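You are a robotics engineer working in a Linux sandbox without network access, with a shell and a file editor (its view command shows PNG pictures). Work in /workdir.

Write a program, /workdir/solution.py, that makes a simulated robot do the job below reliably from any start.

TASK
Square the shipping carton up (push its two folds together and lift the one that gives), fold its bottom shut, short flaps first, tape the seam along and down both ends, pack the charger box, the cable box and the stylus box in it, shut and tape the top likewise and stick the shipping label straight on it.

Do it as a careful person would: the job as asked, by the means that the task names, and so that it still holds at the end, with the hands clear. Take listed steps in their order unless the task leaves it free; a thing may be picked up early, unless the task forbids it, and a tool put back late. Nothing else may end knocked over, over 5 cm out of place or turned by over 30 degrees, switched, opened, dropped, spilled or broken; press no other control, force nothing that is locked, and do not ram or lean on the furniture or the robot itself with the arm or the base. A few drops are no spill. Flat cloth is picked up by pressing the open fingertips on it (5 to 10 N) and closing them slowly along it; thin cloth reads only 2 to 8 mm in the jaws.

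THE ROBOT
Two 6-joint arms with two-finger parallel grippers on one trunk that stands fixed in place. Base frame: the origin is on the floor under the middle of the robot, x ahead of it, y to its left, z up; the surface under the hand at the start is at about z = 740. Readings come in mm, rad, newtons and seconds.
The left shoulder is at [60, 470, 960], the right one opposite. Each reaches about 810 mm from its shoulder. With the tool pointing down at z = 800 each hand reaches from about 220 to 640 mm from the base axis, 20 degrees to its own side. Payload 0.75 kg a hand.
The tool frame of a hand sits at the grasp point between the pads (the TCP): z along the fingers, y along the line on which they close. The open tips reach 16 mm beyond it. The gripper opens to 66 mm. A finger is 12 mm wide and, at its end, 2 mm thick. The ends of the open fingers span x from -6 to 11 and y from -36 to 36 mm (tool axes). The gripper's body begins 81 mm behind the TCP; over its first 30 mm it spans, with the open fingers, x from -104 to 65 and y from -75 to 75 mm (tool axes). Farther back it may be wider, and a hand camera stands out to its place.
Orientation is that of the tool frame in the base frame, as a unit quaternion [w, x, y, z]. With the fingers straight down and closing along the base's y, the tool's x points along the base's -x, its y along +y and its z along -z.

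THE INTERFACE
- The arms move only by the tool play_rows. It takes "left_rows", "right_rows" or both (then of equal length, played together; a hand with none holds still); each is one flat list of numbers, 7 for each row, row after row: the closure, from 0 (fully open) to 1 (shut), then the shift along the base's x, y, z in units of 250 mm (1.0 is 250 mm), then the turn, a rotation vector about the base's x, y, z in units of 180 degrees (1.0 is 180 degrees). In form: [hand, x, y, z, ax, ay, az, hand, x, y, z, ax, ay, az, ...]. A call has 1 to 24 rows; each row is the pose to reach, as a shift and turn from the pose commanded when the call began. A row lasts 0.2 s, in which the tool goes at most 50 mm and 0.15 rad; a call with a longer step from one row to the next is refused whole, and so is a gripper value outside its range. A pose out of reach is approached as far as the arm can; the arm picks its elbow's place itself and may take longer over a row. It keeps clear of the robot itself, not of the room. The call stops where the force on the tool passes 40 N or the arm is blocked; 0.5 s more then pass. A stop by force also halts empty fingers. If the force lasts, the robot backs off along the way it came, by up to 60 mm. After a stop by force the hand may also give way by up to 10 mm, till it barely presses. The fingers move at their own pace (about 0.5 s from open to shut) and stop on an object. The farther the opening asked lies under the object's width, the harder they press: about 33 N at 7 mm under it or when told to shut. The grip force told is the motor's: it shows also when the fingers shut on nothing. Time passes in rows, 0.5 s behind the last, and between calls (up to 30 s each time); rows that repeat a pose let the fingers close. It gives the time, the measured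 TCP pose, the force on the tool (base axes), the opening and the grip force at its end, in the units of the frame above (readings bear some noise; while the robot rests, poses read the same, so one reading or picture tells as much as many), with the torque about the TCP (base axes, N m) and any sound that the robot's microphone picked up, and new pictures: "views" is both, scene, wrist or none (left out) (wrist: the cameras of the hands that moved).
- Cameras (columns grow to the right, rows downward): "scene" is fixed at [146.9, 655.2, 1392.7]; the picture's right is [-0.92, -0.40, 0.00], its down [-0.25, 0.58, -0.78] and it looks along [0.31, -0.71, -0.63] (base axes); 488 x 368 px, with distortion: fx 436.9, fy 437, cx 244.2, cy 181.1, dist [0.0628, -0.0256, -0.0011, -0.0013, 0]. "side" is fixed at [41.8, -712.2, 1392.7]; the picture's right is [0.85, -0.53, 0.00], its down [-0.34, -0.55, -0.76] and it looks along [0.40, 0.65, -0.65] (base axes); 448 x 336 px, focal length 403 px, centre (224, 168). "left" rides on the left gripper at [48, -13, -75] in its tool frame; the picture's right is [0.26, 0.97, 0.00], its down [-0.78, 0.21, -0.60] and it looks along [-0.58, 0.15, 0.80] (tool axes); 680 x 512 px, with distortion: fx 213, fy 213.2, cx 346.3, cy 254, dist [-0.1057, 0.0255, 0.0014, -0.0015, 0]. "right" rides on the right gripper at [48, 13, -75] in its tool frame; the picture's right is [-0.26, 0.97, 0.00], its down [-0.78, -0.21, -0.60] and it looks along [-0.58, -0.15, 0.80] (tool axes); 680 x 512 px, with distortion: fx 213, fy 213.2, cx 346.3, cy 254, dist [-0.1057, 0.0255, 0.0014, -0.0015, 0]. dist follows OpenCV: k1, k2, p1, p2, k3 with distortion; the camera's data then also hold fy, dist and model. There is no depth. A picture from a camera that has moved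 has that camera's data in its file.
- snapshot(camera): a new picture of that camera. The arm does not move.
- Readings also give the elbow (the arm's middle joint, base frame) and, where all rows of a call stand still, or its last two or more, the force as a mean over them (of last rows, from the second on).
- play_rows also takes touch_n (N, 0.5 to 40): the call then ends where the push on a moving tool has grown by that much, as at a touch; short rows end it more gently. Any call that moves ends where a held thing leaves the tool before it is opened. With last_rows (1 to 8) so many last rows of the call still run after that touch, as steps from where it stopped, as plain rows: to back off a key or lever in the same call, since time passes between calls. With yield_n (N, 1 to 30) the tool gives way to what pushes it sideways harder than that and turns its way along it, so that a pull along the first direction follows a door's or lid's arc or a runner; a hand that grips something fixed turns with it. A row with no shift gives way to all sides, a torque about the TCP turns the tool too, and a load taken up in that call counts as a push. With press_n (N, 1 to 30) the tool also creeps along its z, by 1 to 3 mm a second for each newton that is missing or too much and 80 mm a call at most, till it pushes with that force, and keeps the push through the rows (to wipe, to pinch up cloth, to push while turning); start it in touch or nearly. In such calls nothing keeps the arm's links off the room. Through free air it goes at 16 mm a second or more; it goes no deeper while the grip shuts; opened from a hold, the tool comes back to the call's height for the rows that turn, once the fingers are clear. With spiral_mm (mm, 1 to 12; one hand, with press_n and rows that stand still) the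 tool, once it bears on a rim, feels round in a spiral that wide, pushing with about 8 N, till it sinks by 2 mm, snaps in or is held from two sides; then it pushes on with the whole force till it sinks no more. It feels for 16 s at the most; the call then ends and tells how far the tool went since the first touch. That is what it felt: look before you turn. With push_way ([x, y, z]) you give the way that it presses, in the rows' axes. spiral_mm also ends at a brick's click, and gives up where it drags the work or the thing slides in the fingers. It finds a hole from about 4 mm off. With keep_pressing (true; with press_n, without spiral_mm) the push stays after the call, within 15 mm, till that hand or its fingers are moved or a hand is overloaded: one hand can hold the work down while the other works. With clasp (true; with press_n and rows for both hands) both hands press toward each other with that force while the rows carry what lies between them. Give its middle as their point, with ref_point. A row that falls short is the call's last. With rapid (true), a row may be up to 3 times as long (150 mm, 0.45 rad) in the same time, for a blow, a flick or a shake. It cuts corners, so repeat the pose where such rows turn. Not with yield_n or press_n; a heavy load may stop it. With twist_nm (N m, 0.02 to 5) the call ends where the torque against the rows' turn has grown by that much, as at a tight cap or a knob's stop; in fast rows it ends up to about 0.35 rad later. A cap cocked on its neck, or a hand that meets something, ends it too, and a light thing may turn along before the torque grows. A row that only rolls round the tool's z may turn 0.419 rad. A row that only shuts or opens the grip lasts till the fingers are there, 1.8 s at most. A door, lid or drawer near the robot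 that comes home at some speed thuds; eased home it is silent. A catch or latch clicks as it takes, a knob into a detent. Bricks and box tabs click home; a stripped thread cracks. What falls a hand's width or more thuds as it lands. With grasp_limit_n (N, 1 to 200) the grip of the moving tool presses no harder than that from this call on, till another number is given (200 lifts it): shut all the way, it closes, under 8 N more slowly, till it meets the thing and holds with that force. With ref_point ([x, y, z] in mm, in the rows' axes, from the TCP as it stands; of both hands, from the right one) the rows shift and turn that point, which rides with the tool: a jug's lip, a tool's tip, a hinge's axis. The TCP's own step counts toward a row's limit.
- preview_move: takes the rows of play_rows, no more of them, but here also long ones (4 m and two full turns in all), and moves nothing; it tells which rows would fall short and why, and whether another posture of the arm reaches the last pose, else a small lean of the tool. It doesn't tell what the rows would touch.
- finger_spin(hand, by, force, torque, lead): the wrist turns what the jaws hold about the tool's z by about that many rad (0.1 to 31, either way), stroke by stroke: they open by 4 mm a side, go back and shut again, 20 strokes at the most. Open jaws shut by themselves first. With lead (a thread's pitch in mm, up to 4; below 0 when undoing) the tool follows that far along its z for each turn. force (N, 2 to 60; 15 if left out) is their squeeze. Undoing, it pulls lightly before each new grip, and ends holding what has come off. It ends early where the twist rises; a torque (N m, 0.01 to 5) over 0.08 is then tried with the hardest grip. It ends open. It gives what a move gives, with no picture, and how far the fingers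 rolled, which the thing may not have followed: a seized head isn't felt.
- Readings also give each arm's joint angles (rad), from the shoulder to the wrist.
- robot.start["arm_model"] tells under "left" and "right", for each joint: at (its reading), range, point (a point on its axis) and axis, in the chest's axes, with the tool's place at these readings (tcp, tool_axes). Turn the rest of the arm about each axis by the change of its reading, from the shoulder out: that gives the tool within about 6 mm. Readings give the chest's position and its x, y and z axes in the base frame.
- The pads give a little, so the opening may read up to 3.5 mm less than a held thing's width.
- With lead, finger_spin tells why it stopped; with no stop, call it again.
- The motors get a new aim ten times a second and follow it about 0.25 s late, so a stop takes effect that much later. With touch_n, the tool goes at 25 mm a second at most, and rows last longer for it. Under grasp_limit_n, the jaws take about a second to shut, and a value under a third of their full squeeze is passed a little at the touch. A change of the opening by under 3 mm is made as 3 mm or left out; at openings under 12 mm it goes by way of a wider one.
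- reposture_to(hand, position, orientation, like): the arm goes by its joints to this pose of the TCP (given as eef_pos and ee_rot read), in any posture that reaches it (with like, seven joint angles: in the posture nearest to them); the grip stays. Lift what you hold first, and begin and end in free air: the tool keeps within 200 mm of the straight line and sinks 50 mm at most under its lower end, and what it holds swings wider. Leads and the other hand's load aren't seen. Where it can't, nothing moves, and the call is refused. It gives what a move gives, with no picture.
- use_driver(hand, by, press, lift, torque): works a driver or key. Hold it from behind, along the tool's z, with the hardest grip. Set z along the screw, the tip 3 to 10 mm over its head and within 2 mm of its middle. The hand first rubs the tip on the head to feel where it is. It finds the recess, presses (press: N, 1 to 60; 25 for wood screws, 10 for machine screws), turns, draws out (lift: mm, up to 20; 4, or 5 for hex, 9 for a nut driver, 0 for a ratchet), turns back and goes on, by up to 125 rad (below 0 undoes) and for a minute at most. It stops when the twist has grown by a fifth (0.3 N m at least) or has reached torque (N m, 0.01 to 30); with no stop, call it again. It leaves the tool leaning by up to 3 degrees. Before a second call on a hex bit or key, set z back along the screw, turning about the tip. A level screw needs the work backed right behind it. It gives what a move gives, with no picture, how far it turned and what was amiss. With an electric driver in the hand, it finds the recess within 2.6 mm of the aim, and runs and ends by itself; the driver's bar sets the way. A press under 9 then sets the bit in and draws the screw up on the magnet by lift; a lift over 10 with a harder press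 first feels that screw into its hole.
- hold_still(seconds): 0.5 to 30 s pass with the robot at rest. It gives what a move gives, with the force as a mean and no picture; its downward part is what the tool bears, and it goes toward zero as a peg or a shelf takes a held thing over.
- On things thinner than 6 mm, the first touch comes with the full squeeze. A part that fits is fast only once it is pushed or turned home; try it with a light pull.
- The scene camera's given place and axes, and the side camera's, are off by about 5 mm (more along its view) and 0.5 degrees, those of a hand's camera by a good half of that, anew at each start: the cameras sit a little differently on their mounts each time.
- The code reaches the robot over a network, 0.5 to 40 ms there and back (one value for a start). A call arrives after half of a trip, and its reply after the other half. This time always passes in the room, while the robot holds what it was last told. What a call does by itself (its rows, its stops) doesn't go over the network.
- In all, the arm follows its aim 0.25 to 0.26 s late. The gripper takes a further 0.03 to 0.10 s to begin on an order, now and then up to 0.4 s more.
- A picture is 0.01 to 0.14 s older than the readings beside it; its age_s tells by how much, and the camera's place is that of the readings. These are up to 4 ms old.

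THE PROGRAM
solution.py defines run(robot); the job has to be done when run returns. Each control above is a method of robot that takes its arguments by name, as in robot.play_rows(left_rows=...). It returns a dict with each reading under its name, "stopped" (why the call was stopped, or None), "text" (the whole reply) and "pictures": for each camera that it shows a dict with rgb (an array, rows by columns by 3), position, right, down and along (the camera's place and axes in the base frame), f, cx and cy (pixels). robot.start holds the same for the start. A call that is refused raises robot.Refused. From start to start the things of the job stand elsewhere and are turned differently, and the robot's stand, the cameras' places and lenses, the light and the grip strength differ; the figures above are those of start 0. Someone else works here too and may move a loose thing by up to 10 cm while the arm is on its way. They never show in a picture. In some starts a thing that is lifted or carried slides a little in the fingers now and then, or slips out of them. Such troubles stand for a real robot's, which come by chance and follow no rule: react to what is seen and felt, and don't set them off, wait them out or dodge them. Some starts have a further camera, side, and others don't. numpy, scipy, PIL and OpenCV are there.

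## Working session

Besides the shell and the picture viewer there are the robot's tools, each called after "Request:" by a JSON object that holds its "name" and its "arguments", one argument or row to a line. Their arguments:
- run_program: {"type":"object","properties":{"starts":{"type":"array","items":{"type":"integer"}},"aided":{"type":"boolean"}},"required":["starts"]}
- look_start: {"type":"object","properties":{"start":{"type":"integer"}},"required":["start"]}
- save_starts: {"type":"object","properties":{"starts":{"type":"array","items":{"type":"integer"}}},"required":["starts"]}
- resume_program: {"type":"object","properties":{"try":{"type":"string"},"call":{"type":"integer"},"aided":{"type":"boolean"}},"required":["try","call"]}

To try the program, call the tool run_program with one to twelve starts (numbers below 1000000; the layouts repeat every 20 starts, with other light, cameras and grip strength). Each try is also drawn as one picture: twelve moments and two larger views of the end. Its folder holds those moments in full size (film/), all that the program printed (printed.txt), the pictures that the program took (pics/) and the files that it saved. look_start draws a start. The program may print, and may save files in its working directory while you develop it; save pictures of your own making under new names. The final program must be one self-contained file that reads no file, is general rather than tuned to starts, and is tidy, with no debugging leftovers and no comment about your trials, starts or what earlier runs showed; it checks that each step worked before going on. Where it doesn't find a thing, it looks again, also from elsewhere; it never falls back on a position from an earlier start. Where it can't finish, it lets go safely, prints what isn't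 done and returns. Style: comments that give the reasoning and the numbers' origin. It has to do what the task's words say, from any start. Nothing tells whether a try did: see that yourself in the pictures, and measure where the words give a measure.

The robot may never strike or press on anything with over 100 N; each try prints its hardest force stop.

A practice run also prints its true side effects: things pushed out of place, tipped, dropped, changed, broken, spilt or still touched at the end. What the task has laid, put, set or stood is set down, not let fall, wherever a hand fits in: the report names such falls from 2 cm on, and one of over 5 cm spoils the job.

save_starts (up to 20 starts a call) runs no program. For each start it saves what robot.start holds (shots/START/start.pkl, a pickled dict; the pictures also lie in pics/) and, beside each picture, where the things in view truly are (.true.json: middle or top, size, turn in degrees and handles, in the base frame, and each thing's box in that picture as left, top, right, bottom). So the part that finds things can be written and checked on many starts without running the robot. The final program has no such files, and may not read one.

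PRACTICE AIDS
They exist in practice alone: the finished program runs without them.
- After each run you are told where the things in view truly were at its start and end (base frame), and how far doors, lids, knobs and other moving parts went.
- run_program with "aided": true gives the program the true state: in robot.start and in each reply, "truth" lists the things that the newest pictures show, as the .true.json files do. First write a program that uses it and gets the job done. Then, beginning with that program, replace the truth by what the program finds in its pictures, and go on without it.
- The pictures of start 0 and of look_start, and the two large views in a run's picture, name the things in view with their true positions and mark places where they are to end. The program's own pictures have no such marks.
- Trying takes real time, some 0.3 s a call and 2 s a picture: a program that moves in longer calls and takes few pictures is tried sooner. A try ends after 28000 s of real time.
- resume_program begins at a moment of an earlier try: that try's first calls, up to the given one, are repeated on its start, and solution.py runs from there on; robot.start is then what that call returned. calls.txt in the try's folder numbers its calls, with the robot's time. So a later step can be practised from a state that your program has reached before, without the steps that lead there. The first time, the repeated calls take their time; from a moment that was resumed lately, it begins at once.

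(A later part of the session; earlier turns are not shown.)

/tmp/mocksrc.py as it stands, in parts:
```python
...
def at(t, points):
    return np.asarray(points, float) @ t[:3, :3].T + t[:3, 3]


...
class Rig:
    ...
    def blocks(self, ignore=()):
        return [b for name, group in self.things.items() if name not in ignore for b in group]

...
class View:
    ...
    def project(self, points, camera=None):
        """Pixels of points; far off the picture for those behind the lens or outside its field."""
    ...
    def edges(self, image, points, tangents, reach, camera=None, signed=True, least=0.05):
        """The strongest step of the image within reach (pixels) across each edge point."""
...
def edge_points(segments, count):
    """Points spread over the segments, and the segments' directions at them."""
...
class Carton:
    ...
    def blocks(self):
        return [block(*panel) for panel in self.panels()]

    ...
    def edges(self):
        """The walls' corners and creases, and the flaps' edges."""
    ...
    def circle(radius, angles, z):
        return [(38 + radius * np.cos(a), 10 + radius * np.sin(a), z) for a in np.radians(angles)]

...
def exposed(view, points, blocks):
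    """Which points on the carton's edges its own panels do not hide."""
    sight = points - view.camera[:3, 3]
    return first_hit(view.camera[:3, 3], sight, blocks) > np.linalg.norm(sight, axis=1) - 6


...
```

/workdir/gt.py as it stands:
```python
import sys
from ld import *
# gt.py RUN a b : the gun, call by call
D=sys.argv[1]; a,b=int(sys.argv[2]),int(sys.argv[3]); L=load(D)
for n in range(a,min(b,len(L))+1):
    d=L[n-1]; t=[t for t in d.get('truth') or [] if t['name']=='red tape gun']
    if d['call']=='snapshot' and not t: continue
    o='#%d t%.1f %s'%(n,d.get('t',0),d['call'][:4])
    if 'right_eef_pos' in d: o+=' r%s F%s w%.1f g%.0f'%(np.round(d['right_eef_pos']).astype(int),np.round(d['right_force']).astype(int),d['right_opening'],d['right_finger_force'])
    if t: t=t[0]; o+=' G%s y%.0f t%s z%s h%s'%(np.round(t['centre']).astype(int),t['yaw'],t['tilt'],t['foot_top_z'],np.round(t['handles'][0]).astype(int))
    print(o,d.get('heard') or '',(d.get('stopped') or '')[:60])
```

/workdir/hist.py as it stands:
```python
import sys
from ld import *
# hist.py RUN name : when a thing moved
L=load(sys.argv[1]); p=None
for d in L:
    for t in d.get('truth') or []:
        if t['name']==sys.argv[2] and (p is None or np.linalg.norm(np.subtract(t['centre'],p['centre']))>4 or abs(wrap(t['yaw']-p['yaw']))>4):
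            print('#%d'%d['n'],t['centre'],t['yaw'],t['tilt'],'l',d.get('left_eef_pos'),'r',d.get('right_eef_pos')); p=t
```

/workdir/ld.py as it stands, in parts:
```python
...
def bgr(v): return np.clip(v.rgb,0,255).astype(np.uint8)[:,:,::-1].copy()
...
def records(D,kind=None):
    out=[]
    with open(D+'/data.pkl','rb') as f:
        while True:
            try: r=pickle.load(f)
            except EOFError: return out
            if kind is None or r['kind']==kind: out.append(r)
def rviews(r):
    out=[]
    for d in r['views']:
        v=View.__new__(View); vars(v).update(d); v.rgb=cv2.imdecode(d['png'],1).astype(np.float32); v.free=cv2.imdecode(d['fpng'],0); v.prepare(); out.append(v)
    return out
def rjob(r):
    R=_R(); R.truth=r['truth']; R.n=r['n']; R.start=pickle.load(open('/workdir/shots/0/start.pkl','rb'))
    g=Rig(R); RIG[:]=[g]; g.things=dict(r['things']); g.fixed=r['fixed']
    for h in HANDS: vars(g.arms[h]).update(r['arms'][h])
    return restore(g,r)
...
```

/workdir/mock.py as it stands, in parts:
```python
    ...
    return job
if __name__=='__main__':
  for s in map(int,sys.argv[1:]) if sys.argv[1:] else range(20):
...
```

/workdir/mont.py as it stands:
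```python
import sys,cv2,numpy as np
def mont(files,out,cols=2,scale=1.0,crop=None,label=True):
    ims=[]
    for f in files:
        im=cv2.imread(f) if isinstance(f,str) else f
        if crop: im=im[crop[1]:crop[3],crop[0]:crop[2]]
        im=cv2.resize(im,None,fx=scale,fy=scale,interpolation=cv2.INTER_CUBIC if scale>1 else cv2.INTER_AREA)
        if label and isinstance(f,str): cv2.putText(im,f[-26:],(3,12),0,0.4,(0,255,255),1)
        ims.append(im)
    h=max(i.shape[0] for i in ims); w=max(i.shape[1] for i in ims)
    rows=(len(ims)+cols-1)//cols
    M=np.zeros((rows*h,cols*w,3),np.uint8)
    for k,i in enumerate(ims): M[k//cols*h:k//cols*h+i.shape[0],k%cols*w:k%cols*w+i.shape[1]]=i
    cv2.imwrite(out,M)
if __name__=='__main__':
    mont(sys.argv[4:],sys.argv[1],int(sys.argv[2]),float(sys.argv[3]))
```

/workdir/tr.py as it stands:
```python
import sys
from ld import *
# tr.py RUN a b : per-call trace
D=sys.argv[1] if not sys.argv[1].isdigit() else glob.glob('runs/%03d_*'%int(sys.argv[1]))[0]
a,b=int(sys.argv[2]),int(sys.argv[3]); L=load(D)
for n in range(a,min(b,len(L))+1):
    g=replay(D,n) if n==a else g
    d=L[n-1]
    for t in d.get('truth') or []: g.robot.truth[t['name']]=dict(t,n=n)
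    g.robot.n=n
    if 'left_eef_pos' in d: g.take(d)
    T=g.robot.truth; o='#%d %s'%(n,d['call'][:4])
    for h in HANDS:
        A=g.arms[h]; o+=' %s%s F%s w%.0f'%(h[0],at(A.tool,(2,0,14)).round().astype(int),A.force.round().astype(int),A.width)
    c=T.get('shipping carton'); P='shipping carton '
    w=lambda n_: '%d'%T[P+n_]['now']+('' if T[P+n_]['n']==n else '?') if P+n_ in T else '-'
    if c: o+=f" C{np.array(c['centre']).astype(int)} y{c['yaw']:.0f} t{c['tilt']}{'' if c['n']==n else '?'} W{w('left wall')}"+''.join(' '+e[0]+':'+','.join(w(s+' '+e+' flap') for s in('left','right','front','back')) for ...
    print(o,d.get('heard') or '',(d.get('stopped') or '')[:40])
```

Request:
{"name": "run_program", "arguments": {
  "starts": [25,27,28,31,33],
  "aided": true
}}

```text
start 25: the program ran to its end; ended at 3812 s after 2490 calls; force stops 1, the hardest at 43 N; side effects: none; picture: runs/091_start25/film.png
truly, at the start (base frame, mm): shipping carton middle [434.0, -181.0, 742.0], turned -67.0 degrees; charger box middle [431.0, 33.0, 758.0], turned 176.0 degrees; shipping carton inside top [393.0, -198.0, 818.0], turned -67.0 degrees; cable box middle [444.0, 169.0, 752.0], turned 11.0 degrees; stylus box middle [314.0, 58.0, 751.0], turned -107.0 degrees; shipping label middle [597.0, 64.0, 815.0], turned -62.0 degrees; shipping carton left bottom flap middle [342.0, -181.0, 748.0], turned to 0.0 degrees (shut 90.0, open 0.0); shipping carton front bottom flap middle [352.0, -215.0, 742.0], turned to 0.0 degrees (shut 90.0, open 0.0); shipping carton left wall middle [420.0, -148.0, 748.0], turned to 2.0 degrees (shut 90.0, open 0.0); shipping carton back bottom flap middle [410.0, -353.0, 751.0], turned to 0.0 degrees (shut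 90.0, open 0.0); shipping carton back wall middle [492.0, -319.0, 751.0], turned to 178.0 degrees (shut 90.0, open 0.0); shipping carton left top flap middle [499.0, -115.0, 748.0], turned to 0.0 degrees (shut 90.0, open 0.0); shipping carton front top flap middle [516.0, -146.0, 742.0], turned to 0.0 degrees (shut 90.0, open 0.0); shipping carton right wall middle [506.0, -351.0, 744.0], turned to 2.0 degrees (shut 90.0, open 0.0); shipping carton back top flap middle [574.0, -284.0, 751.0], turned to 0.0 degrees (shut 90.0, open 0.0)
truly, at the end (base frame, mm): shipping carton middle [457.0, -199.0, 792.0], turned -82.0 degrees; shipping label middle [369.0, -216.0, 845.0], turned -175.0 degrees; shipping carton right top flap middle [390.0, -285.0, 838.0], turned to 91.2 degrees (shut 90.0, open 0.0); shipping carton back top flap middle [344.0, -220.0, 843.0], turned to 90.3 degrees (shut 90.0, open 0.0); shipping carton right wall middle [397.0, -323.0, 792.0], turned to 87.9 degrees (shut 90.0, open 0.0); shipping carton front top flap middle [419.0, -204.0, 843.0], turned to 90.3 degrees (shut 90.0, open 0.0); shipping carton back wall middle [306.0, -225.0, 792.0], turned to 92.1 degrees (shut 90.0, open 0.0); shipping carton left top flap middle [373.0, -139.0, 839.0], turned to 90.5 degrees (shut 90.0, open 0.0); red tape gun middle [419.0, -559.0, 769.0], turned 6.0 degrees; shipping carton left wall middle [366.0, -101.0, 792.0], turned to 87.9 degrees (shut 90.0, open 0.0)
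truly, parts that move: shipping carton left bottom flap turns from 90 (shut) to 0 (open) degrees: 0 at the start, 0 to 154.6 on the way, 89.7 at the end; shipping carton front bottom flap turns from 90 (shut) to 0 (open) degrees: 0 at the start, 0 to 90.5 on the way, 90 at the end; shipping carton left wall turns from 90 (shut) to 0 (open) degrees: 2 at the start, 2 to 134.7 on the way, 87.9 at the end; shipping carton back bottom flap turns from 90 (shut) to 0 (open) degrees: 0 at the start, -1.7 to 90.5 on the way, 90 at the end; shipping carton back wall turns from 90 (shut) to 0 (open) degrees: 178 at the start, 45.3 to 178 on the way, 92.1 at the end; shipping carton left top flap turns from 90 (shut) to 0 (open) degrees: 0 at the start, 0 to 150 on the way, 90.5 at the end; shipping carton front top flap turns from 90 (shut) to 0 (open) degrees: 0 at the start, -41.3 to 90.4 on the way, 90.3 at the end; shipping carton right wall turns from 90 (shut) to 0 (open) degrees: 2 at the start, 2 to 134.7 on the way, 87.9 at the end
GAVE UP at labelling

start 27: the program ran to its end; ended at 1866 s after 1115 calls; force stops 0; side effects: none; picture: runs/091_start27/film.png
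truly, at the start (base frame, mm): shipping carton middle [408.0, -272.0, 742.0], turned -75.0 degrees; charger box middle [394.0, -89.0, 758.0], turned -90.0 degrees; shipping carton inside top [364.0, -283.0, 818.0], turned -75.0 degrees; cable box middle [328.0, 116.0, 752.0], turned 4.0 degrees; stylus box middle [291.0, 17.0, 751.0], turned -175.0 degrees; shipping label middle [488.0, -12.0, 815.0], turned -98.0 degrees; label feeder middle [514.0, -15.0, 777.0], turned -98.0 degrees; shipping carton left bottom flap middle [316.0, -260.0, 748.0], turned to 0.0 degrees (shut 90.0, open 0.0); shipping carton front bottom flap middle [322.0, -295.0, 742.0], turned to 0.0 degrees (shut 90.0, open 0.0); shipping carton left wall middle [398.0, -238.0, 748.0], turned to 2.0 degrees (shut 90.0, open 0.0); shipping carton back bottom flap middle [360.0, -439.0, 751.0], turned to 0.0 degrees (shut 90.0, open 0.0); shipping carton back wall middle [446.0, -416.0, 751.0], turned to 178.0 degrees (shut 90.0, open 0.0); shipping carton left top flap middle [481.0, -216.0, 748.0], turned to 0.0 degrees (shut 90.0, open 0.0); shipping carton right bottom flap middle [373.0, -472.0, 744.0], turned to -0.0 degrees (shut 90.0, open 0.0); shipping carton front top flap middle [493.0, -249.0, 742.0], turned to 0.0 degrees (shut 90.0, open 0.0); shipping carton right wall middle [455.0, -451.0, 744.0], turned to 2.0 degrees (shut 90.0, open 0.0)
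truly, at the end (base frame, mm): shipping carton middle [446.0, -207.0, 792.0], turned -79.0 degrees; shipping label middle [488.0, -12.0, 815.0], turned -98.0 degrees; shipping carton right top flap middle [385.0, -292.0, 839.0], turned to 90.1 degrees (shut 90.0, open 0.0); shipping carton back top flap middle [332.0, -226.0, 843.0], turned to 90.3 degrees (shut 90.0, open 0.0); shipping carton front top flap middle [408.0, -214.0, 843.0], turned to 90.3 degrees (shut 90.0, open 0.0); shipping carton right wall middle [391.0, -330.0, 792.0], turned to 91.1 degrees (shut 90.0, open 0.0); shipping carton back wall middle [294.0, -233.0, 792.0], turned to 88.9 degrees (shut 90.0, open 0.0); shipping carton left top flap middle [355.0, -148.0, 839.0], turned to 90.8 degrees (shut 90.0, open 0.0); shipping carton left wall middle [349.0, -110.0, 792.0], turned to 91.1 degrees (shut 90.0, open 0.0)
truly, parts that move: shipping carton left bottom flap turns from 90 (shut) to 0 (open) degrees: 0 at the start, 0 to 154.2 on the way, 89.7 at the end; shipping carton front bottom flap turns from 90 (shut) to 0 (open) degrees: 0 at the start, 0 to 90.5 on the way, 90.1 at the end; shipping carton left wall turns from 90 (shut) to 0 (open) degrees: 2 at the start, 2 to 134.7 on the way, 91.1 at the end; shipping carton back bottom flap turns from 90 (shut) to 0 (open) degrees: 0 at the start, -2.9 to 90.5 on the way, 90 at the end; shipping carton back wall turns from 90 (shut) to 0 (open) degrees: 178 at the start, 45.3 to 178 on the way, 88.9 at the end; shipping carton left top flap turns from 90 (shut) to 0 (open) degrees: 0 at the start, 0 to 149.9 on the way, 90.8 at the end; shipping carton right bottom flap turns from 90 (shut) to 0 (open) degrees: -0 at the start, -0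 to 155.1 on the way, 89.8 at the end; shipping carton front top flap turns from 90 (shut) to 0 (open) degrees: 0 at the start, -41 to 90.4 on the way, 90.3 at the end
GAVE UP at taping the top

start 28: the program ran to its end; ended at 1061 s after 608 calls; force stops 0; side effects: none; picture: runs/091_start28/film.png
truly, at the start (base frame, mm): shipping carton middle [317.0, -161.0, 742.0], turned -65.0 degrees; charger box middle [313.0, 25.0, 758.0], turned -87.0 degrees; shipping carton inside top [277.0, -180.0, 818.0], turned -65.0 degrees; cable box middle [230.0, 209.0, 752.0], turned -72.0 degrees; stylus box middle [270.0, 110.0, 751.0], turned 10.0 degrees; shipping label middle [470.0, 54.0, 815.0], turned -70.0 degrees; label feeder middle [494.0, 63.0, 777.0], turned -70.0 degrees; shipping carton back wall middle [380.0, -298.0, 751.0], turned to 178.0 degrees (shut 90.0, open 0.0); shipping carton back bottom flap middle [299.0, -335.0, 751.0], turned to 0.0 degrees (shut 90.0, open 0.0); shipping carton right wall middle [395.0, -330.0, 744.0], turned to 2.0 degrees (shut 90.0, open 0.0); shipping carton back top flap middle [461.0, -260.0, 751.0], turned to 0.0 degrees (shut 90.0, open 0.0); shipping carton left wall middle [303.0, -129.0, 748.0], turned to 2.0 degrees (shut 90.0, open 0.0); shipping carton front bottom flap middle [237.0, -199.0, 742.0], turned to 0.0 degrees (shut 90.0, open 0.0); shipping carton right bottom flap middle [318.0, -365.0, 744.0], turned to -0.0 degrees (shut 90.0, open 0.0); shipping carton left bottom flap middle [225.0, -165.0, 748.0], turned to 0.0 degrees (shut 90.0, open 0.0); shipping carton front top flap middle [398.0, -124.0, 742.0], turned to 0.0 degrees (shut 90.0, open 0.0)
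truly, at the end (base frame, mm): shipping carton middle [305.0, -224.0, 792.0], turned 107.0 degrees; charger box middle [296.0, 263.0, 758.0], turned -135.0 degrees; shipping carton inside top [379.0, -202.0, 748.0], turned 107.0 degrees; cable box middle [230.0, 209.0, 752.0], turned -72.0 degrees; stylus box middle [350.0, -205.0, 758.0], turned 107.0 degrees; shipping label middle [470.0, 54.0, 815.0], turned -70.0 degrees; shipping carton left top flap middle [409.0, -301.0, 877.0], turned to 7.9 degrees (shut 90.0, open 0.0); shipping carton front top flap middle [290.0, -229.0, 878.0], turned to -25.2 degrees (shut 90.0, open 0.0); shipping carton left wall middle [411.0, -306.0, 792.0], turned to 87.7 degrees (shut 90.0, open 0.0); shipping carton back top flap middle [464.0, -170.0, 879.0], turned to -21.2 degrees (shut 90.0, open 0.0); shipping carton right top flap middle [345.0, -92.0, 877.0], turned to -0.2 degrees (shut 90.0, open 0.0); shipping carton left bottom flap middle [398.0, -270.0, 746.0], turned to 90.0 degrees (shut 90.0, open 0.0); red tape gun middle [350.0, -585.0, 769.0], turned 32.0 degrees; shipping carton back wall middle [451.0, -174.0, 792.0], turned to 92.3 degrees (shut 90.0, open 0.0); shipping carton front bottom flap middle [342.0, -213.0, 742.0], turned to 90.2 degrees (shut 90.0, open 0.0); shipping carton back bottom flap middle [414.0, -185.0, 742.0], turned to 90.3 degrees (shut 90.0, open 0.0)
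truly, parts that move: shipping carton back wall turns from 90 (shut) to 0 (open) degrees: 178 at the start, 45 to 178 on the way, 92.3 at the end; shipping carton back bottom flap turns from 90 (shut) to 0 (open) degrees: 0 at the start, -19 to 90.4 on the way, 90.3 at the end; shipping carton right wall turns from 90 (shut) to 0 (open) degrees: 2 at the start, 2 to 135 on the way, 87.7 at the end; shipping carton back top flap turns from 90 (shut) to 0 (open) degrees: 0 at the start, -42.9 to 5.6 on the way, -21.2 at the end; shipping carton left wall turns from 90 (shut) to 0 (open) degrees: 2 at the start, 2 to 135 on the way, 87.7 at the end; shipping carton front bottom flap turns from 90 (shut) to 0 (open) degrees: 0 at the start, 0 to 90.4 on the way, 90.2 at the end; shipping carton right bottom flap turns from 90 (shut) to 0 (open) degrees: -0 at the start, -0 to 154.8 on the way, 90 at the end; shipping carton left bottom flap turns from 90 (shut) to 0 (open) degrees: 0 at the start, 0 to 156.9 on the way, 90 at the end
GAVE UP at packing

start 31: the program ran to its end; ended at 1366 s after 817 calls; force stops 0; side effects: none; picture: runs/091_start31/film.png
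truly, at the start (base frame, mm): shipping carton middle [300.0, -242.0, 742.0], turned -78.0 degrees; charger box middle [264.0, -54.0, 758.0], turned 162.0 degrees; shipping carton inside top [256.0, -251.0, 818.0], turned -78.0 degrees; cable box middle [262.0, 247.0, 752.0], turned 175.0 degrees; stylus box middle [412.0, -20.0, 751.0], turned -176.0 degrees; shipping label middle [335.0, 88.0, 815.0], turned -89.0 degrees; label feeder middle [361.0, 89.0, 777.0], turned -89.0 degrees; shipping carton left wall middle [292.0, -207.0, 748.0], turned to 2.0 degrees (shut 90.0, open 0.0); shipping carton left top flap middle [376.0, -190.0, 748.0], turned to 0.0 degrees (shut 90.0, open 0.0); shipping carton left bottom flap middle [209.0, -224.0, 748.0], turned to 0.0 degrees (shut 90.0, open 0.0); shipping carton back top flap middle [417.0, -371.0, 751.0], turned to 0.0 degrees (shut 90.0, open 0.0); shipping carton front top flap middle [387.0, -224.0, 742.0], turned to 0.0 degrees (shut 90.0, open 0.0); leaflet middle [622.0, -259.0, 873.0], turned -92.0 degrees; shipping carton right top flap middle [420.0, -406.0, 744.0], turned to -0.0 degrees (shut 90.0, open 0.0); shipping carton back wall middle [330.0, -388.0, 751.0], turned to 178.0 degrees (shut 90.0, open 0.0); shipping carton front bottom flap middle [213.0, -259.0, 742.0], turned to 0.0 degrees (shut 90.0, open 0.0)
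truly, at the end (base frame, mm): shipping carton middle [443.0, -198.0, 866.0], turned 106.0 degrees; charger box middle [380.0, 342.0, 758.0], turned -180.0 degrees; shipping carton inside top [370.0, -219.0, 911.0], turned 106.0 degrees; cable box middle [262.0, 247.0, 752.0], turned 175.0 degrees; stylus box middle [323.0, 307.0, 751.0], turned -46.0 degrees; shipping label middle [335.0, 88.0, 815.0], turned -89.0 degrees; shipping carton left bottom flap middle [390.0, -288.0, 912.0], turned to 91.4 degrees (shut 90.0, open 0.0); shipping carton back bottom flap middle [331.0, -226.0, 917.0], turned to 90.2 degrees (shut 90.0, open 0.0); shipping carton left wall middle [399.0, -325.0, 866.0], turned to 88.5 degrees (shut 90.0, open 0.0); shipping carton front bottom flap middle [407.0, -208.0, 917.0], turned to 90.3 degrees (shut 90.0, open 0.0); shipping carton back wall middle [295.0, -236.0, 866.0], turned to 91.5 degrees (shut 90.0, open 0.0); shipping carton right bottom flap middle [348.0, -146.0, 910.0], turned to 94.7 degrees (shut 90.0, open 0.0); shipping carton left top flap middle [399.0, -325.0, 782.0], turned to 0.3 degrees (shut 90.0, open 0.0); shipping carton right wall middle [339.0, -110.0, 866.0], turned to 88.5 degrees (shut 90.0, open 0.0); shipping carton back top flap middle [295.0, -236.0, 778.0], turned to 0.7 degrees (shut 90.0, open 0.0); shipping carton front top flap middle [443.0, -198.0, 778.0], turned to 1.0 degrees (shut 90.0, open 0.0)
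truly, parts that move: shipping carton left wall turns from 90 (shut) to 0 (open) degrees: 2 at the start, 2 to 135 on the way, 88.5 at the end; shipping carton left top flap turns from 90 (shut) to 0 (open) degrees: 0 at the start, 0 to 0.4 on the way, 0.3 at the end; shipping carton left bottom flap turns from 90 (shut) to 0 (open) degrees: 0 at the start, 0 to 157.9 on the way, 91.4 at the end; shipping carton back top flap turns from 90 (shut) to 0 (open) degrees: 0 at the start, 0 to 5.1 on the way, 0.7 at the end; shipping carton front top flap turns from 90 (shut) to 0 (open) degrees: 0 at the start, 0 to 3.3 on the way, 1 at the end; shipping carton right top flap turns from 90 (shut) to 0 (open) degrees: -0 at the start, -0 to -0 on the way, -0 at the end; shipping carton back wall turns from 90 (shut) to 0 (open) degrees: 178 at the start, 45 to 178 on the way, 91.5 at the end; shipping carton front bottom flap turns from 90 (shut) to 0 (open) degrees: 0 at the start, 0 to 90.4 on the way, 90.3 at the end
GAVE UP at taping the bottom

start 33: the program ran to its end; ended at 1802 s after 1055 calls; force stops 0; side effects: none; picture: runs/091_start33/film.png
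truly, at the start (base frame, mm): shipping carton middle [425.0, -175.0, 742.0], turned -90.0 degrees; charger box middle [427.0, 10.0, 758.0], turned 13.0 degrees; shipping carton inside top [380.0, -175.0, 818.0], turned -90.0 degrees; cable box middle [434.0, 150.0, 752.0], turned 140.0 degrees; stylus box middle [329.0, 128.0, 751.0], turned 106.0 degrees; shipping label middle [535.0, 95.0, 815.0], turned -90.0 degrees; shipping carton back bottom flap middle [336.0, -325.0, 751.0], turned to 0.0 degrees (shut 90.0, open 0.0); shipping carton front bottom flap middle [336.0, -175.0, 742.0], turned to 0.0 degrees (shut 90.0, open 0.0); shipping carton left bottom flap middle [340.0, -140.0, 748.0], turned to 0.0 degrees (shut 90.0, open 0.0); label feeder middle [561.0, 95.0, 777.0], turned -90.0 degrees; shipping carton back wall middle [425.0, -325.0, 751.0], turned to 178.0 degrees (shut 90.0, open 0.0); shipping carton right bottom flap middle [340.0, -360.0, 744.0], turned to -0.0 degrees (shut 90.0, open 0.0); shipping carton left wall middle [425.0, -140.0, 748.0], turned to 2.0 degrees (shut 90.0, open 0.0); shipping carton right wall middle [425.0, -360.0, 744.0], turned to 2.0 degrees (shut 90.0, open 0.0); shipping carton back top flap middle [514.0, -325.0, 751.0], turned to 0.0 degrees (shut 90.0, open 0.0); shipping carton front top flap middle [514.0, -175.0, 742.0], turned to 0.0 degrees (shut 90.0, open 0.0)
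truly, at the end (base frame, mm): shipping carton middle [456.0, -201.0, 792.0], turned -83.0 degrees; shipping label middle [535.0, 95.0, 815.0], turned -90.0 degrees; shipping carton right top flap middle [388.0, -287.0, 839.0], turned to 90.8 degrees (shut 90.0, open 0.0); shipping carton back top flap middle [342.0, -222.0, 843.0], turned to 90.3 degrees (shut 90.0, open 0.0); shipping carton right wall middle [394.0, -325.0, 792.0], turned to 87.4 degrees (shut 90.0, open 0.0); shipping carton front top flap middle [418.0, -206.0, 843.0], turned to 90.3 degrees (shut 90.0, open 0.0); shipping carton back wall middle [304.0, -227.0, 792.0], turned to 92.6 degrees (shut 90.0, open 0.0); shipping carton left top flap middle [372.0, -141.0, 838.0], turned to 91.8 degrees (shut 90.0, open 0.0); shipping carton left wall middle [366.0, -103.0, 792.0], turned to 87.4 degrees (shut 90.0, open 0.0); red tape gun middle [449.0, -590.0, 769.0], turned 13.0 degrees
truly, parts that move: shipping carton back bottom flap turns from 90 (shut) to 0 (open) degrees: 0 at the start, -1.8 to 90.4 on the way, 90 at the end; shipping carton front bottom flap turns from 90 (shut) to 0 (open) degrees: 0 at the start, 0 to 90.4 on the way, 90 at the end; shipping carton left bottom flap turns from 90 (shut) to 0 (open) degrees: 0 at the start, 0 to 154.7 on the way, 89.7 at the end; shipping carton back wall turns from 90 (shut) to 0 (open) degrees: 178 at the start, 45 to 178 on the way, 92.6 at the end; shipping carton right bottom flap turns from 90 (shut) to 0 (open) degrees: -0 at the start, -0 to 155.8 on the way, 89.8 at the end; shipping carton left wall turns from 90 (shut) to 0 (open) degrees: 2 at the start, 2 to 135 on the way, 87.4 at the end; shipping carton right wall turns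 from 90 (shut) to 0 (open) degrees: 2 at the start, 2 to 135 on the way, 87.4 at the end; shipping carton back top flap turns from 90 (shut) to 0 (open) degrees: 0 at the start, -50.4 to 90.4 on the way, 90.3 at the end
GAVE UP at labelling
```

```bash
cd /workdir; cat > ot <<'E'
#!/bin/bash
# ot RUN... : troubles only
cd /workdir; for D in "$@"; do echo "#### $D"; grep -h "^==\|TROUBLE\|STOP\|gaps\|EXC\|Error" $D/out.txt | grep -v "held thing left the tool; \?$" | sed 's/work_at:[0-9]* //; s/ g:[0-9]*//g; s/  */ /g' | awk '/^==/{s=$2; next} /gaps/{n=NF-1; if($0~/\[\]/)n=0; printf "[%s gaps %s..%s n%d] ",s,$2 ($2=="["?$3:""),$NF,n; next} {print s": "substr($0,1,170)}'; echo; done
E
chmod +x ot; ./ot runs/091_*
```

```text
#### runs/091_start25
3:  #267 STOP stopped in row 1 (right hand): the held thing left the tool; the commanded pose is now the measured one
[4 gaps [-165..165] n31] 4:  #324 STOP stopped in row 9 (right hand): the held thing left the tool; the commanded pose is now the measured one
4: #324 TROUBLE Failed('a move was stopped (stopped in row 9 (right hand): the held thing left the tool; the commanded pose is now the measured one)') tape:2195 lay_strip:21
[4 gaps [-165..165] n32] [4 gaps [45..165] n14] [4 gaps [-165..165] n18] [4 gaps [-165..-55] n12] [4 gaps []..[] n0] 5:  #603 STOP stopped in row 6 (right hand): the force on the tool passed its limit at 43 N (the readings are from after the stop); the commanded pose is now the measured on
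5: #603 TROUBLE Failed('a move was stopped (stopped in row 6 (right hand): the force on the tool passed its limit at 43 N (the readings are from after the stop); the command
8:  #812 STOP stopped in row 1 (right hand): the held thing left the tool; the commanded pose is now the measured one
[9 gaps [-145..145] n28] [9 gaps [-135..145] n13] [9 gaps [-125..145] n10] [9 gaps [-165..145] n10] [9 gaps [-135..145] n10] [9 gaps [-155..145] n12] [9 gaps [-125..145] n10] 9:  #1341 STOP stopped in row 10 (right hand): the held thing left the tool; the commanded pose is now the measured one
9: #1341 TROUBLE Failed('a move was stopped (stopped in row 10 (right hand): the held thing left the tool; the commanded pose is now the measured one)') tape:2195 lay_strip:
[9 gaps [-125..145] n10] [9 gaps [-125..145] n10] [9 gaps [-125..145] n10] 9:  #1565 STOP stopped in row 11 (right hand): the held thing left the tool; the commanded pose is now the measured one
9: #1565 TROUBLE Failed('a move was stopped (stopped in row 11 (right hand): the held thing left the tool; the commanded pose is now the measured one)') tape:2195 lay_strip:
[9 gaps [-165..145] n12] [9 gaps [-155..145] n11] 9:  #1705 STOP stopped in row 17 (right hand): the held thing left the tool; the commanded pose is now the measured one
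9: #1705 TROUBLE Failed('a move was stopped (stopped in row 17 (right hand): the held thing left the tool; the commanded pose is now the measured one)') tape:2195 lay_strip:
[9 gaps [-155..145] n12] [9 gaps [-125..145] n10] [9 gaps [-125..145] n10] [9 gaps [-125..145] n10] [9 gaps [-145..145] n12] [9 gaps [-135..145] n11] [9 gaps [65..145] n10] [9 gaps [-165..165] n15] [9 gaps [-135..-65] n7] [9 gaps []..[] n0] 10: #2432 TROUBLE Failed('the carton is not found') stick_label:2275 sight_carton:1331
10: #2450 TROUBLE Failed('the carton is not found') sight_carton:1331
10: #2467 TROUBLE Failed('the carton is not found') sight_carton:1331
10: #2484 TROUBLE Failed('the carton is not found') sight_carton:1331

#### runs/091_start27
[4 gaps [-165..165] n34] 4:  #343 STOP stopped in row 19 (right hand): the held thing left the tool; the commanded pose is now the measured one
4: #343 TROUBLE Failed('a move was stopped (stopped in row 19 (right hand): the held thing left the tool; the commanded pose is now the measured one)') tape:2195 lay_strip:2
[4 gaps [-165..165] n16] [4 gaps [65..165] n12] [4 gaps [-165..-65] n11] [4 gaps [-165..-65] n10] [4 gaps []..[] n0] 8:  #838 STOP stopped in row 1 (right hand): the held thing left the tool; the commanded pose is now the measured one
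[9 gaps [-145..145] n29] 9:  #957 STOP stopped in row 11 (right hand): the held thing left the tool; the commanded pose is now the measured one
9: #957 TROUBLE Failed('a move was stopped (stopped in row 11 (right hand): the held thing left the tool; the commanded pose is now the measured one)') tape:2195 lay_strip:2
[9 gaps [45..145] n12] [9 gaps [-165..165] n14] [9 gaps [-135..-45] n10] 9: #1051 TROUBLE Failed('the right hand has no room') tape:2195 lay_strip:2132 take_gun:2000 approach:458
[9 gaps [-135..-45] n10] 9: #1080 TROUBLE Failed('the right hand has no room') tape:2195 lay_strip:2132 take_gun:2000 approach:458
[9 gaps [-145..-45] n11] 9: #1110 TROUBLE Failed('the right hand has no room') tape:2195 lay_strip:2132 take_gun:2000 approach:458

#### runs/091_start28
3:  #199 STOP stopped in row 1 (right hand): the held thing left the tool; the commanded pose is now the measured one
3:  #216 STOP stopped in row 1 (right hand): the held thing left the tool; the commanded pose is now the measured one
[4 gaps [-165..165] n32] [4 gaps [45..165] n14] [4 gaps [-165..-45] n13] [4 gaps [-165..-45] n11] [4 gaps []..[] n0] 7: #528 TROUBLE Failed('a move was stopped (out of reach)') pack:1510 <genexpr>:1511 put_aside:1476 <genexpr>:1476 carry:1434 move:466
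7: #550 TROUBLE Failed('a move was stopped (out of reach)') pack:1510 <genexpr>:1511 put_aside:1476 <genexpr>:1476 carry:1434 move:466
7: #575 TROUBLE Failed('a move was stopped (out of reach)') pack:1510 <genexpr>:1511 put_aside:1476 <genexpr>:1476 carry:1434 move:466
7: #599 TROUBLE Failed('a move was stopped (out of reach)') pack:1510 <genexpr>:1511 put_aside:1476 <genexpr>:1476 carry:1434 move:466

#### runs/091_start31
3:  #289 STOP stopped in row 1 (right hand): the held thing left the tool; the commanded pose is now the measured one
[4 gaps [-165..165] n34] [4 gaps [-165..165] n19] [4 gaps [55..165] n13] [4 gaps [-165..-45] n13] [4 gaps [-165..-65] n11] 4: #581 TROUBLE Failed('the carton is not found') tape:2195 lay_strip:2133 sight_carton:1331
[4 gaps [-165..-65] n9] 4: #652 TROUBLE Failed('the carton is not found') tape:2195 lay_strip:2133 sight_carton:1331
[4 gaps [-165..155] n11] 4: #721 TROUBLE Failed('the carton is not found') tape:2195 lay_strip:2133 sight_carton:1331
[4 gaps [-165..-65] n11] 4: #801 TROUBLE Failed('the carton is not found') tape:2195 lay_strip:2133 sight_carton:1331

#### runs/091_start33
[4 gaps [-165..165] n33] [4 gaps [65..165] n12] [4 gaps [-165..165] n12] [4 gaps [-165..135] n11] [4 gaps []..[] n0] [9 gaps [-145..145] n30] [9 gaps [65..145] n10] [9 gaps [-165..-65] n11] [9 gaps [-145..-65] n9] [9 gaps []..[] n0] 10: #971 TROUBLE Failed("a move lies out of the arm's reach") stick_label:2251 move:465 line:400
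10: #997 TROUBLE Failed("a move lies out of the arm's reach") stick_label:2251 move:465 line:400
10: #1023 TROUBLE Failed("a move lies out of the arm's reach") stick_label:2251 move:465 line:400
10: #1048 TROUBLE Failed("a move lies out of the arm's reach") stick_label:2251 move:465 line:400
```

```bash
cd /workdir && awk '/^== 9/,/^== 10/' runs/091_start25/out.txt | grep "gaps\|^#[0-9]* (\(-\|2\)" | cut -c1-125 | sed 's/  */ /g' | sed -n '1,32p'; grep "carton share" runs/091_start31/out.txt | tail -22 | awk '{printf $3" "}';  grep "carton share" runs/091_start25/out.txt | tail -22 | awk '{printf $3" "}'
```

```text
 gaps [-145 -135 -125 -105 -95 -85 -75 -65 -55 -45 -35 -25 -15 -5 5 15 35 45 55 65 75 85 95 
#899 (20, 45, 36) roller [ 4. -15. 40.] phi -35 lean 1 play -1 e [-0. -3. -3.] C [ 388. -225.] -171 
#906 (20, -4, 36) roller [ -4. -31. 11.] phi -40 lean -1 play 1 e [ 3. -2. 7.] C [ 388. -225.] -171 rip
#907 (-109, -4, 10) roller [-7. 82. 11.] phi -16 lean -2 play 3 e [ 2. 3. 12.] C [ 388. -225.] -171 rip, rip
#909 (-115, -4, 10) roller [-5. 94. 11.] phi -14 lean -1 play 4 e [ 2. 4. 13.] C [ 388. -225.] -171 
#911 (-139, 4, 78) roller [ 6. 147. -14.] phi -74 lean 0 play -1 e [-1. -1. -3.] C [ 388. -225.] -171 
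#918 (-111, 0, 78) roller [ -3. 125. -13.] phi -75 lean -1 play -3 e [ 1. -7. -2.] C [ 387. -225.] -172 rip
#919 (-111, -45, 78) roller [ -6. 125. -61.] phi -74 lean -1 play -4 e [ 1. -6. -1.] C [ 387. -225.] -172 rip, snap, rip
#920 (-243, -45, 40) roller [ 1. 257. -56.] phi -36 lean -1 play -4 e [-2. -2. -5.] C [ 387. -225.] -172 snap
#921 (-223, 60, 20) roller [ 0. 226. 49.] phi -20 lean 0 play -2 e [ 1. -4. -6.] C [ 387. -225.] -172 
 gaps [-135 -125 45 55 65 75 85 95 105 115 125 135 145]
#971 (20, 45, 36) roller [ -0. -19. 39.] phi -36 lean 1 play -0 e [ 3. 0. -4.] C [ 388. -225.] -172 
#978 (20, -4, 36) roller [ -6. -34. 11.] phi -40 lean -1 play 1 e [ 4. -0. 6.] C [ 388. -225.] -172 rip
#979 (-109, -4, 10) roller [-5. 81. 11.] phi -16 lean -1 play 3 e [ 2. 3. 11.] C [ 388. -225.] -172 rip, rip, rip
#981 (-115, -4, 10) roller [-6. 93. 11.] phi -14 lean -1 play 5 e [ 2. 4. 13.] C [ 388. -225.] -172 
#983 (-139, 4, 78) roller [ 7. 147. -17.] phi -73 lean 2 play -1 e [ 1. -0. -4.] C [ 388. -225.] -172 
#988 (-111, 0, 78) roller [ -5. 125. -20.] phi -73 lean -1 play -4 e [ 0. -7. -3.] C [ 388. -225.] -172 rip
#989 (-111, -46, 78) roller [-14. 126. -68.] phi -72 lean -3 play -6 e [ 2. -5. -0.] C [ 388. -225.] -172 rip, snap, rip
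#990 (-243, -45, 40) roller [ -4. 259. -59.] phi -35 lean -1 play -5 e [ 1. -1. -7.] C [ 388. -225.] -172 snap
#991 (-223, 60, 20) roller [ -4. 239. 51.] phi -17 lean -1 play -5 e [ 2. -4. -7.] C [ 388. -225.] -172 
 gaps [-125 65 75 85 95 105 115 125 135 145]
#1048 (20, 45, 36) roller [ 4. -19. 39.] phi -35 lean 1 play -1 e [ 0. 0. -5.] C [ 388. -225.] -171 
#1057 (20, -4, 36) roller [ -4. -39. 12.] phi -40 lean -0 play 1 e [3. 2. 7.] C [ 388. -225.] -171 rip
#1058 (-109, -4, 10) roller [-7. 79. 11.] phi -16 lean -1 play 3 e [ 1. 5. 13.] C [ 388. -225.] -171 rip, rip, rip
#1060 (-115, -4, 10) roller [-6. 99. 11.] phi -12 lean -1 play 3 e [ 2. 5. 15.] C [ 388. -225.] -171 rip
#1062 (-139, 4, 78) roller [ 1. 143. -18.] phi -73 lean 1 play -1 e [-0. 3. -3.] C [ 388. -225.] -171 
#1069 (-112, 0, 78) roller [ -4. 126. -23.] phi -72 lean -1 play -6 e [ 0. -4. -2.] C [ 388. -225.] -172 rip
#1070 (-112, -46, 78) roller [-10. 125. -68.] phi -72 lean -2 play -6 e [ 1. -4. 0.] C [ 388. -225.] -172 rip, snap, rip
#1071 (-243, -45, 40) roller [ -2. 254. -57.] phi -36 lean -1 play -5 e [-2. 3. -4.] C [ 388. -225.] -172 snap
#1072 (-223, 60, 20) roller [ -5. 236. 52.] phi -16 lean -1 play -5 e [ 2. -0. -6.] C [ 388. -225.] -172 
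 gaps [-165 65 75 85 95 105 115 125 135 145]
#1126 (20, 45, 36) roller [ 4. -20. 36.] phi -36 lean 1 play -0 e [ 1. -1. -8.] C [ 388. -226.] -172 
0.42 0.46 0.36 0.40 0.47 0.46 0.47 0.45 0.35 0.40 0.48 0.46 0.48 0.46 0.39 0.42 0.45 0.45 0.47 0.46 0.44 0.38 0.50 0.51 0.56 0.58 0.50 0.51 0.48 0.46 0.47 0.48 0.49 0.48 0.48 0.47 0.43 0.43 0.42 0.39 0.43 0.40 0.43 0.40 
```

```bash
cd /workdir && cat > sv.py <<'E'
import sys
from ld import *
# sv.py RUN kind n [size] : the views of a record, cropped round the carton, with the fitted model
def show(D,kind,n,size=400,dots=True):
    r=min(records(D,kind),key=lambda r:abs(r['n']-n)); job=rjob(r); V=rviews(r)[-4:]; ims=[]
    for v in V:
        p=v.project(at(job.carton.frame,list(itertools.product((-110,110),(-150,150),(-60,90))))); lo=np.maximum(p.min(0),0).astype(int); hi=np.minimum(p.max(0),v.rgb.shape[1::-1]).astype(int)
        if (hi-lo).min()<20: continue
        im=bgr(v); im[v.free==0]=im[v.free==0]//2+np.uint8([60,0,0]); s=size/(hi-lo).max(); im=cv2.resize(im[lo[1]:hi[1],lo[0]:hi[0]],None,fx=s,fy=s,interpolation=cv2.INTER_CUBIC)
        if dots:
            P,_=edge_points(job.carton.edges(),7)
            for q in (v.project(P[exposed(v,P,job.carton.blocks())])-lo+.5)*s: cv2.circle(im,tuple(map(int,q)),1,(0,255,0),-1)
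        o=np.zeros((size,size,3),np.uint8); o[:im.shape[0],:im.shape[1]]=im[:size,:size]; ims.append(o)
    return np.hstack(ims+[np.zeros((size,size,3),np.uint8)]*(4-len(ims)))
if __name__=='__main__':
    a=sys.argv[1:]; cv2.imwrite('/tmp/a.png',np.vstack([show('runs/'+D,'sight_carton',int(n),360) for D,n in zip(a[::2],a[1::2])]))
E
python3 sv.py 091_start25 1250 091_start25 2450 091_start31 581
```

```text
(no output)
```

View /tmp/a.png

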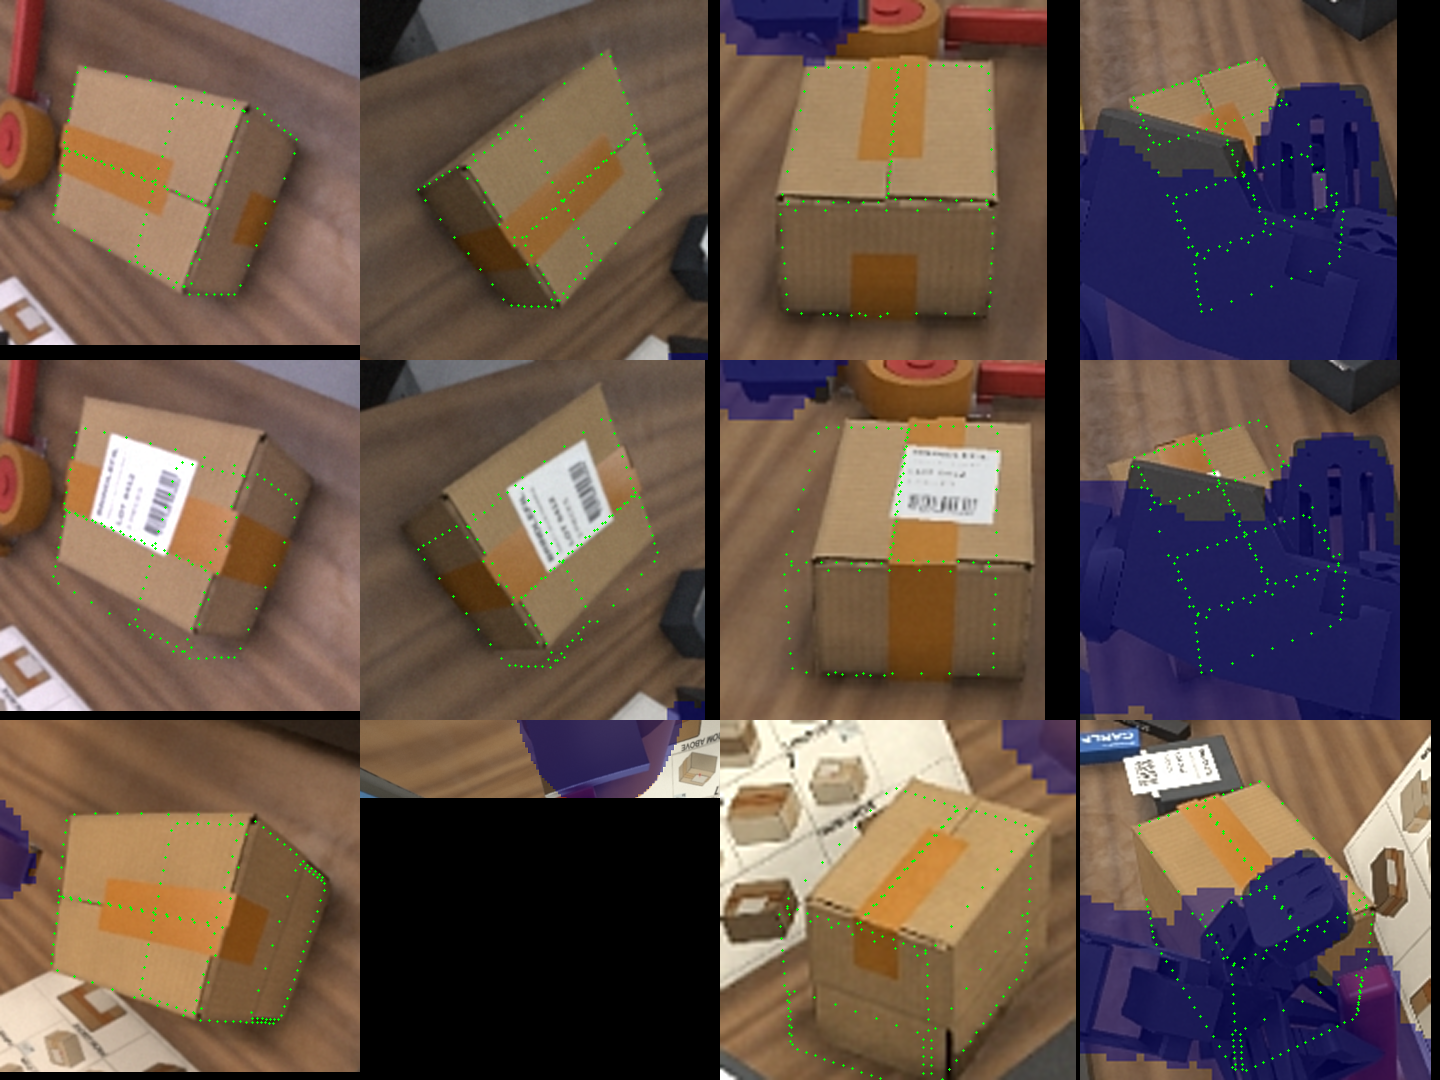

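```bash
cd /workdir && awk '/^== 10/,0' runs/091_start25/out.txt | grep -v share | sed 's/  */ /g' | cut -c1-150 | head -16; echo; awk '/^== 10/,0' runs/091_start33/out.txt | grep -v share| sed 's/  */ /g'| cut -c1-150 | head -5; echo; python3 gt.py runs/091_start27 1040 1051 | cut -c1-140 | tail -2; python3 hist.py runs/091_start27 'red tape gun' | tail -3 | cut -c1-60; echo;  grep -B4 -A1 "#528 TROUBLE" runs/091_start28/out.txt | cut -c1-260; echo; python3 tr.py runs/091_start25 596 604 | cut -c1-170
```

```text
== 10 labelling
#2384 sight_label err -1 -6 -1.4
 label way (-15, 20, -90)
#2390 sight_label err -6 -8 -1.3
#2401 sight_held_label 
#2406 2 e [-1. -0. -1.] label [-12. -17. 31.] yaw -182.0 tilt 32 [ 0. 60.] [ 382. -212.]
#2407 3 e [-1. -1. -4.] label [-14. -14. 21.] yaw -182.0 tilt 22 [-1. 41.] [ 382. -212.]
#2408 4 e [-0. -0. -3.] label [-14. -7. 15.] yaw -182.0 tilt 13 [-1. 28.] [ 382. -212.]
#2409 5 e [ 1. -1. 0.] label [-14. -4. 11.] yaw -182.0 tilt 5 [-1. 20.] [ 382. -212.]
 approach right 3 of 4 gap 77 [0.4 0.2 2. 0.5 0.9 1.6]
#2415 pinned e [ 0. -2. -1.] label [-14. -4. 10.] yaw -183.0 tilt 4 [-1. 19.] [ 382. -212.]
#2417 off e [-3. -0. -4.] label [-13. -2. 3.] yaw -182.0 tilt 3 [-1. 4.] [ 382. -212.]
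#2420 pressed e [-2. 0. -4.] label [-13. -2. 1.] yaw -183.0 tilt 0 [-1. 0.] [ 381. -212.]
Trouble with labelling: the carton is not found.
#2432 TROUBLE Failed('the carton is not found') work_at:2448 stick_label:2275 g:2599 sight_carton:1331
#2432 l[ 394 69 1096] e[-1 -1 -4] F[ 10 -11 3] w8 r[ 316 -485 1097] e[ 1 2 -3] F[-8 6 -6] w44 C [ 457 -199 792] y-82 t90 wall 87,87 b:89?,89?,90?,90? 

== 10 labelling
#967 sight_label err -0 2 -0.2
 label way (0, 20, 90)
#971 sight_label err -11 -0 179.5
Trouble with labelling: a move lies out of the arm's reach.

#1048 t1796.8 play r[ 310 -381 1112] F[5 1 1] w50.5 g0  
#1049 t1799.8 play r[ 310 -381 1112] F[4 1 1] w50.5 g0  
#1056 [626.0, -437.0, 767.0] -92.0 175 l [370.1, 35.4, 1075.
#1075 [630.0, -435.0, 767.0] -93.0 174 l None r None
#1092 [634.0, -434.0, 767.0] -94.0 174 l [364.9, 65.2, 1107.

   cable box share 0.81
#527 sight_box err 5 4 0.0 (96, 45, 24)
  #528 left hand out of reach, approached as far as the arm can: row 3 (row 3: the arm would meet the robot's body; short by 9.0 mm and 0.0 rad)
Trouble with packing: a move was stopped (out of reach).
#528 TROUBLE Failed('a move was stopped (out of reach)') work_at:2448 pack:1510 <genexpr>:1511 put_aside:1476 <genexpr>:1476 carry:1434 move:466
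#528  l[237 201 776] e[0 0 0] F[ 1 -3  5] w60 r[ 316 -382 1116] e[1 1 2] F[ 3  0 -2] w39 C [ 305 -224  792] y107 t90 wall 87,87 b:90,90,90?,90? t:7,0,-25,-21

#596 play l[ 308  366 1097] F[ 5 -2  1] w0 r[ 301 -198  904] F[-2 -5  3] w24 C[ 451 -207  742] y89 t0 W88 b:92?,93?,90?,90 t:8,0,1,-1  
#597 play l[ 309  366 1097] F[ 5 -2  1] w0 r[ 344 -207  894] F[-3 -8  5] w24 C[ 451 -207  742] y89 t0 W88 b:92?,93?,90?,90 t:8,0,1,-1  
#598 play l[ 309  366 1097] F[ 5 -2  1] w0 r[ 344 -207  890] F[-3 -9  5] w24 C[ 451 -207  742] y89 t0 W88 b:92?,93?,90?,90 t:8,0,1,-1  
#599 play l[ 309  366 1097] F[ 3 -2 -1] w0 r[ 345 -207  895] F[ 0 -6  4] w24 C[ 451 -207  742] y89 t0 W88 b:92?,93?,90?,90 t:8,0,1,-1  
#600 play l[ 308  366 1097] F[ 2 -2  0] w0 r[ 343 -208  889] F[-4 -8  4] w24 C[ 451 -207  742] y89 t0 W88 b:92?,93?,90?,90 t:8,0,1,-1  
#601 play l[ 308  366 1097] F[ 3 -1 -1] w0 r[ 344 -207  892] F[-5 -7  8] w7 C[ 452 -207  742] y89 t0 W88 b:92?,93?,90?,90 t:8,0,1,1  
#602 play l[ 308  366 1098] F[3 0 0] w0 r[ 461 -206  965] F[-11 -14  24] w16 C[ 428 -206  776] y92 t43 W88 b:92?,93?,90?,90 t:8,0,1,-13  
#603 play l[ 308  366 1098] F[-2  0 -3] w0 r[ 477 -205  952] F[-13  -9  -7] w2 C[ 330 -229  824] y98 t83 W88 b:92?,93?,90?,90 t:8,0,0,-12  stopped in row 6 (right hand): 
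#604 snap l[ 308  366 1098] F[-2  0 -3] w0 r[ 477 -205  952] F[-13  -9  -7] w2 C[ 330 -229  825] y98 t83 W88 b:92?,93?,90?,90? t:8,0,0,-12  
```

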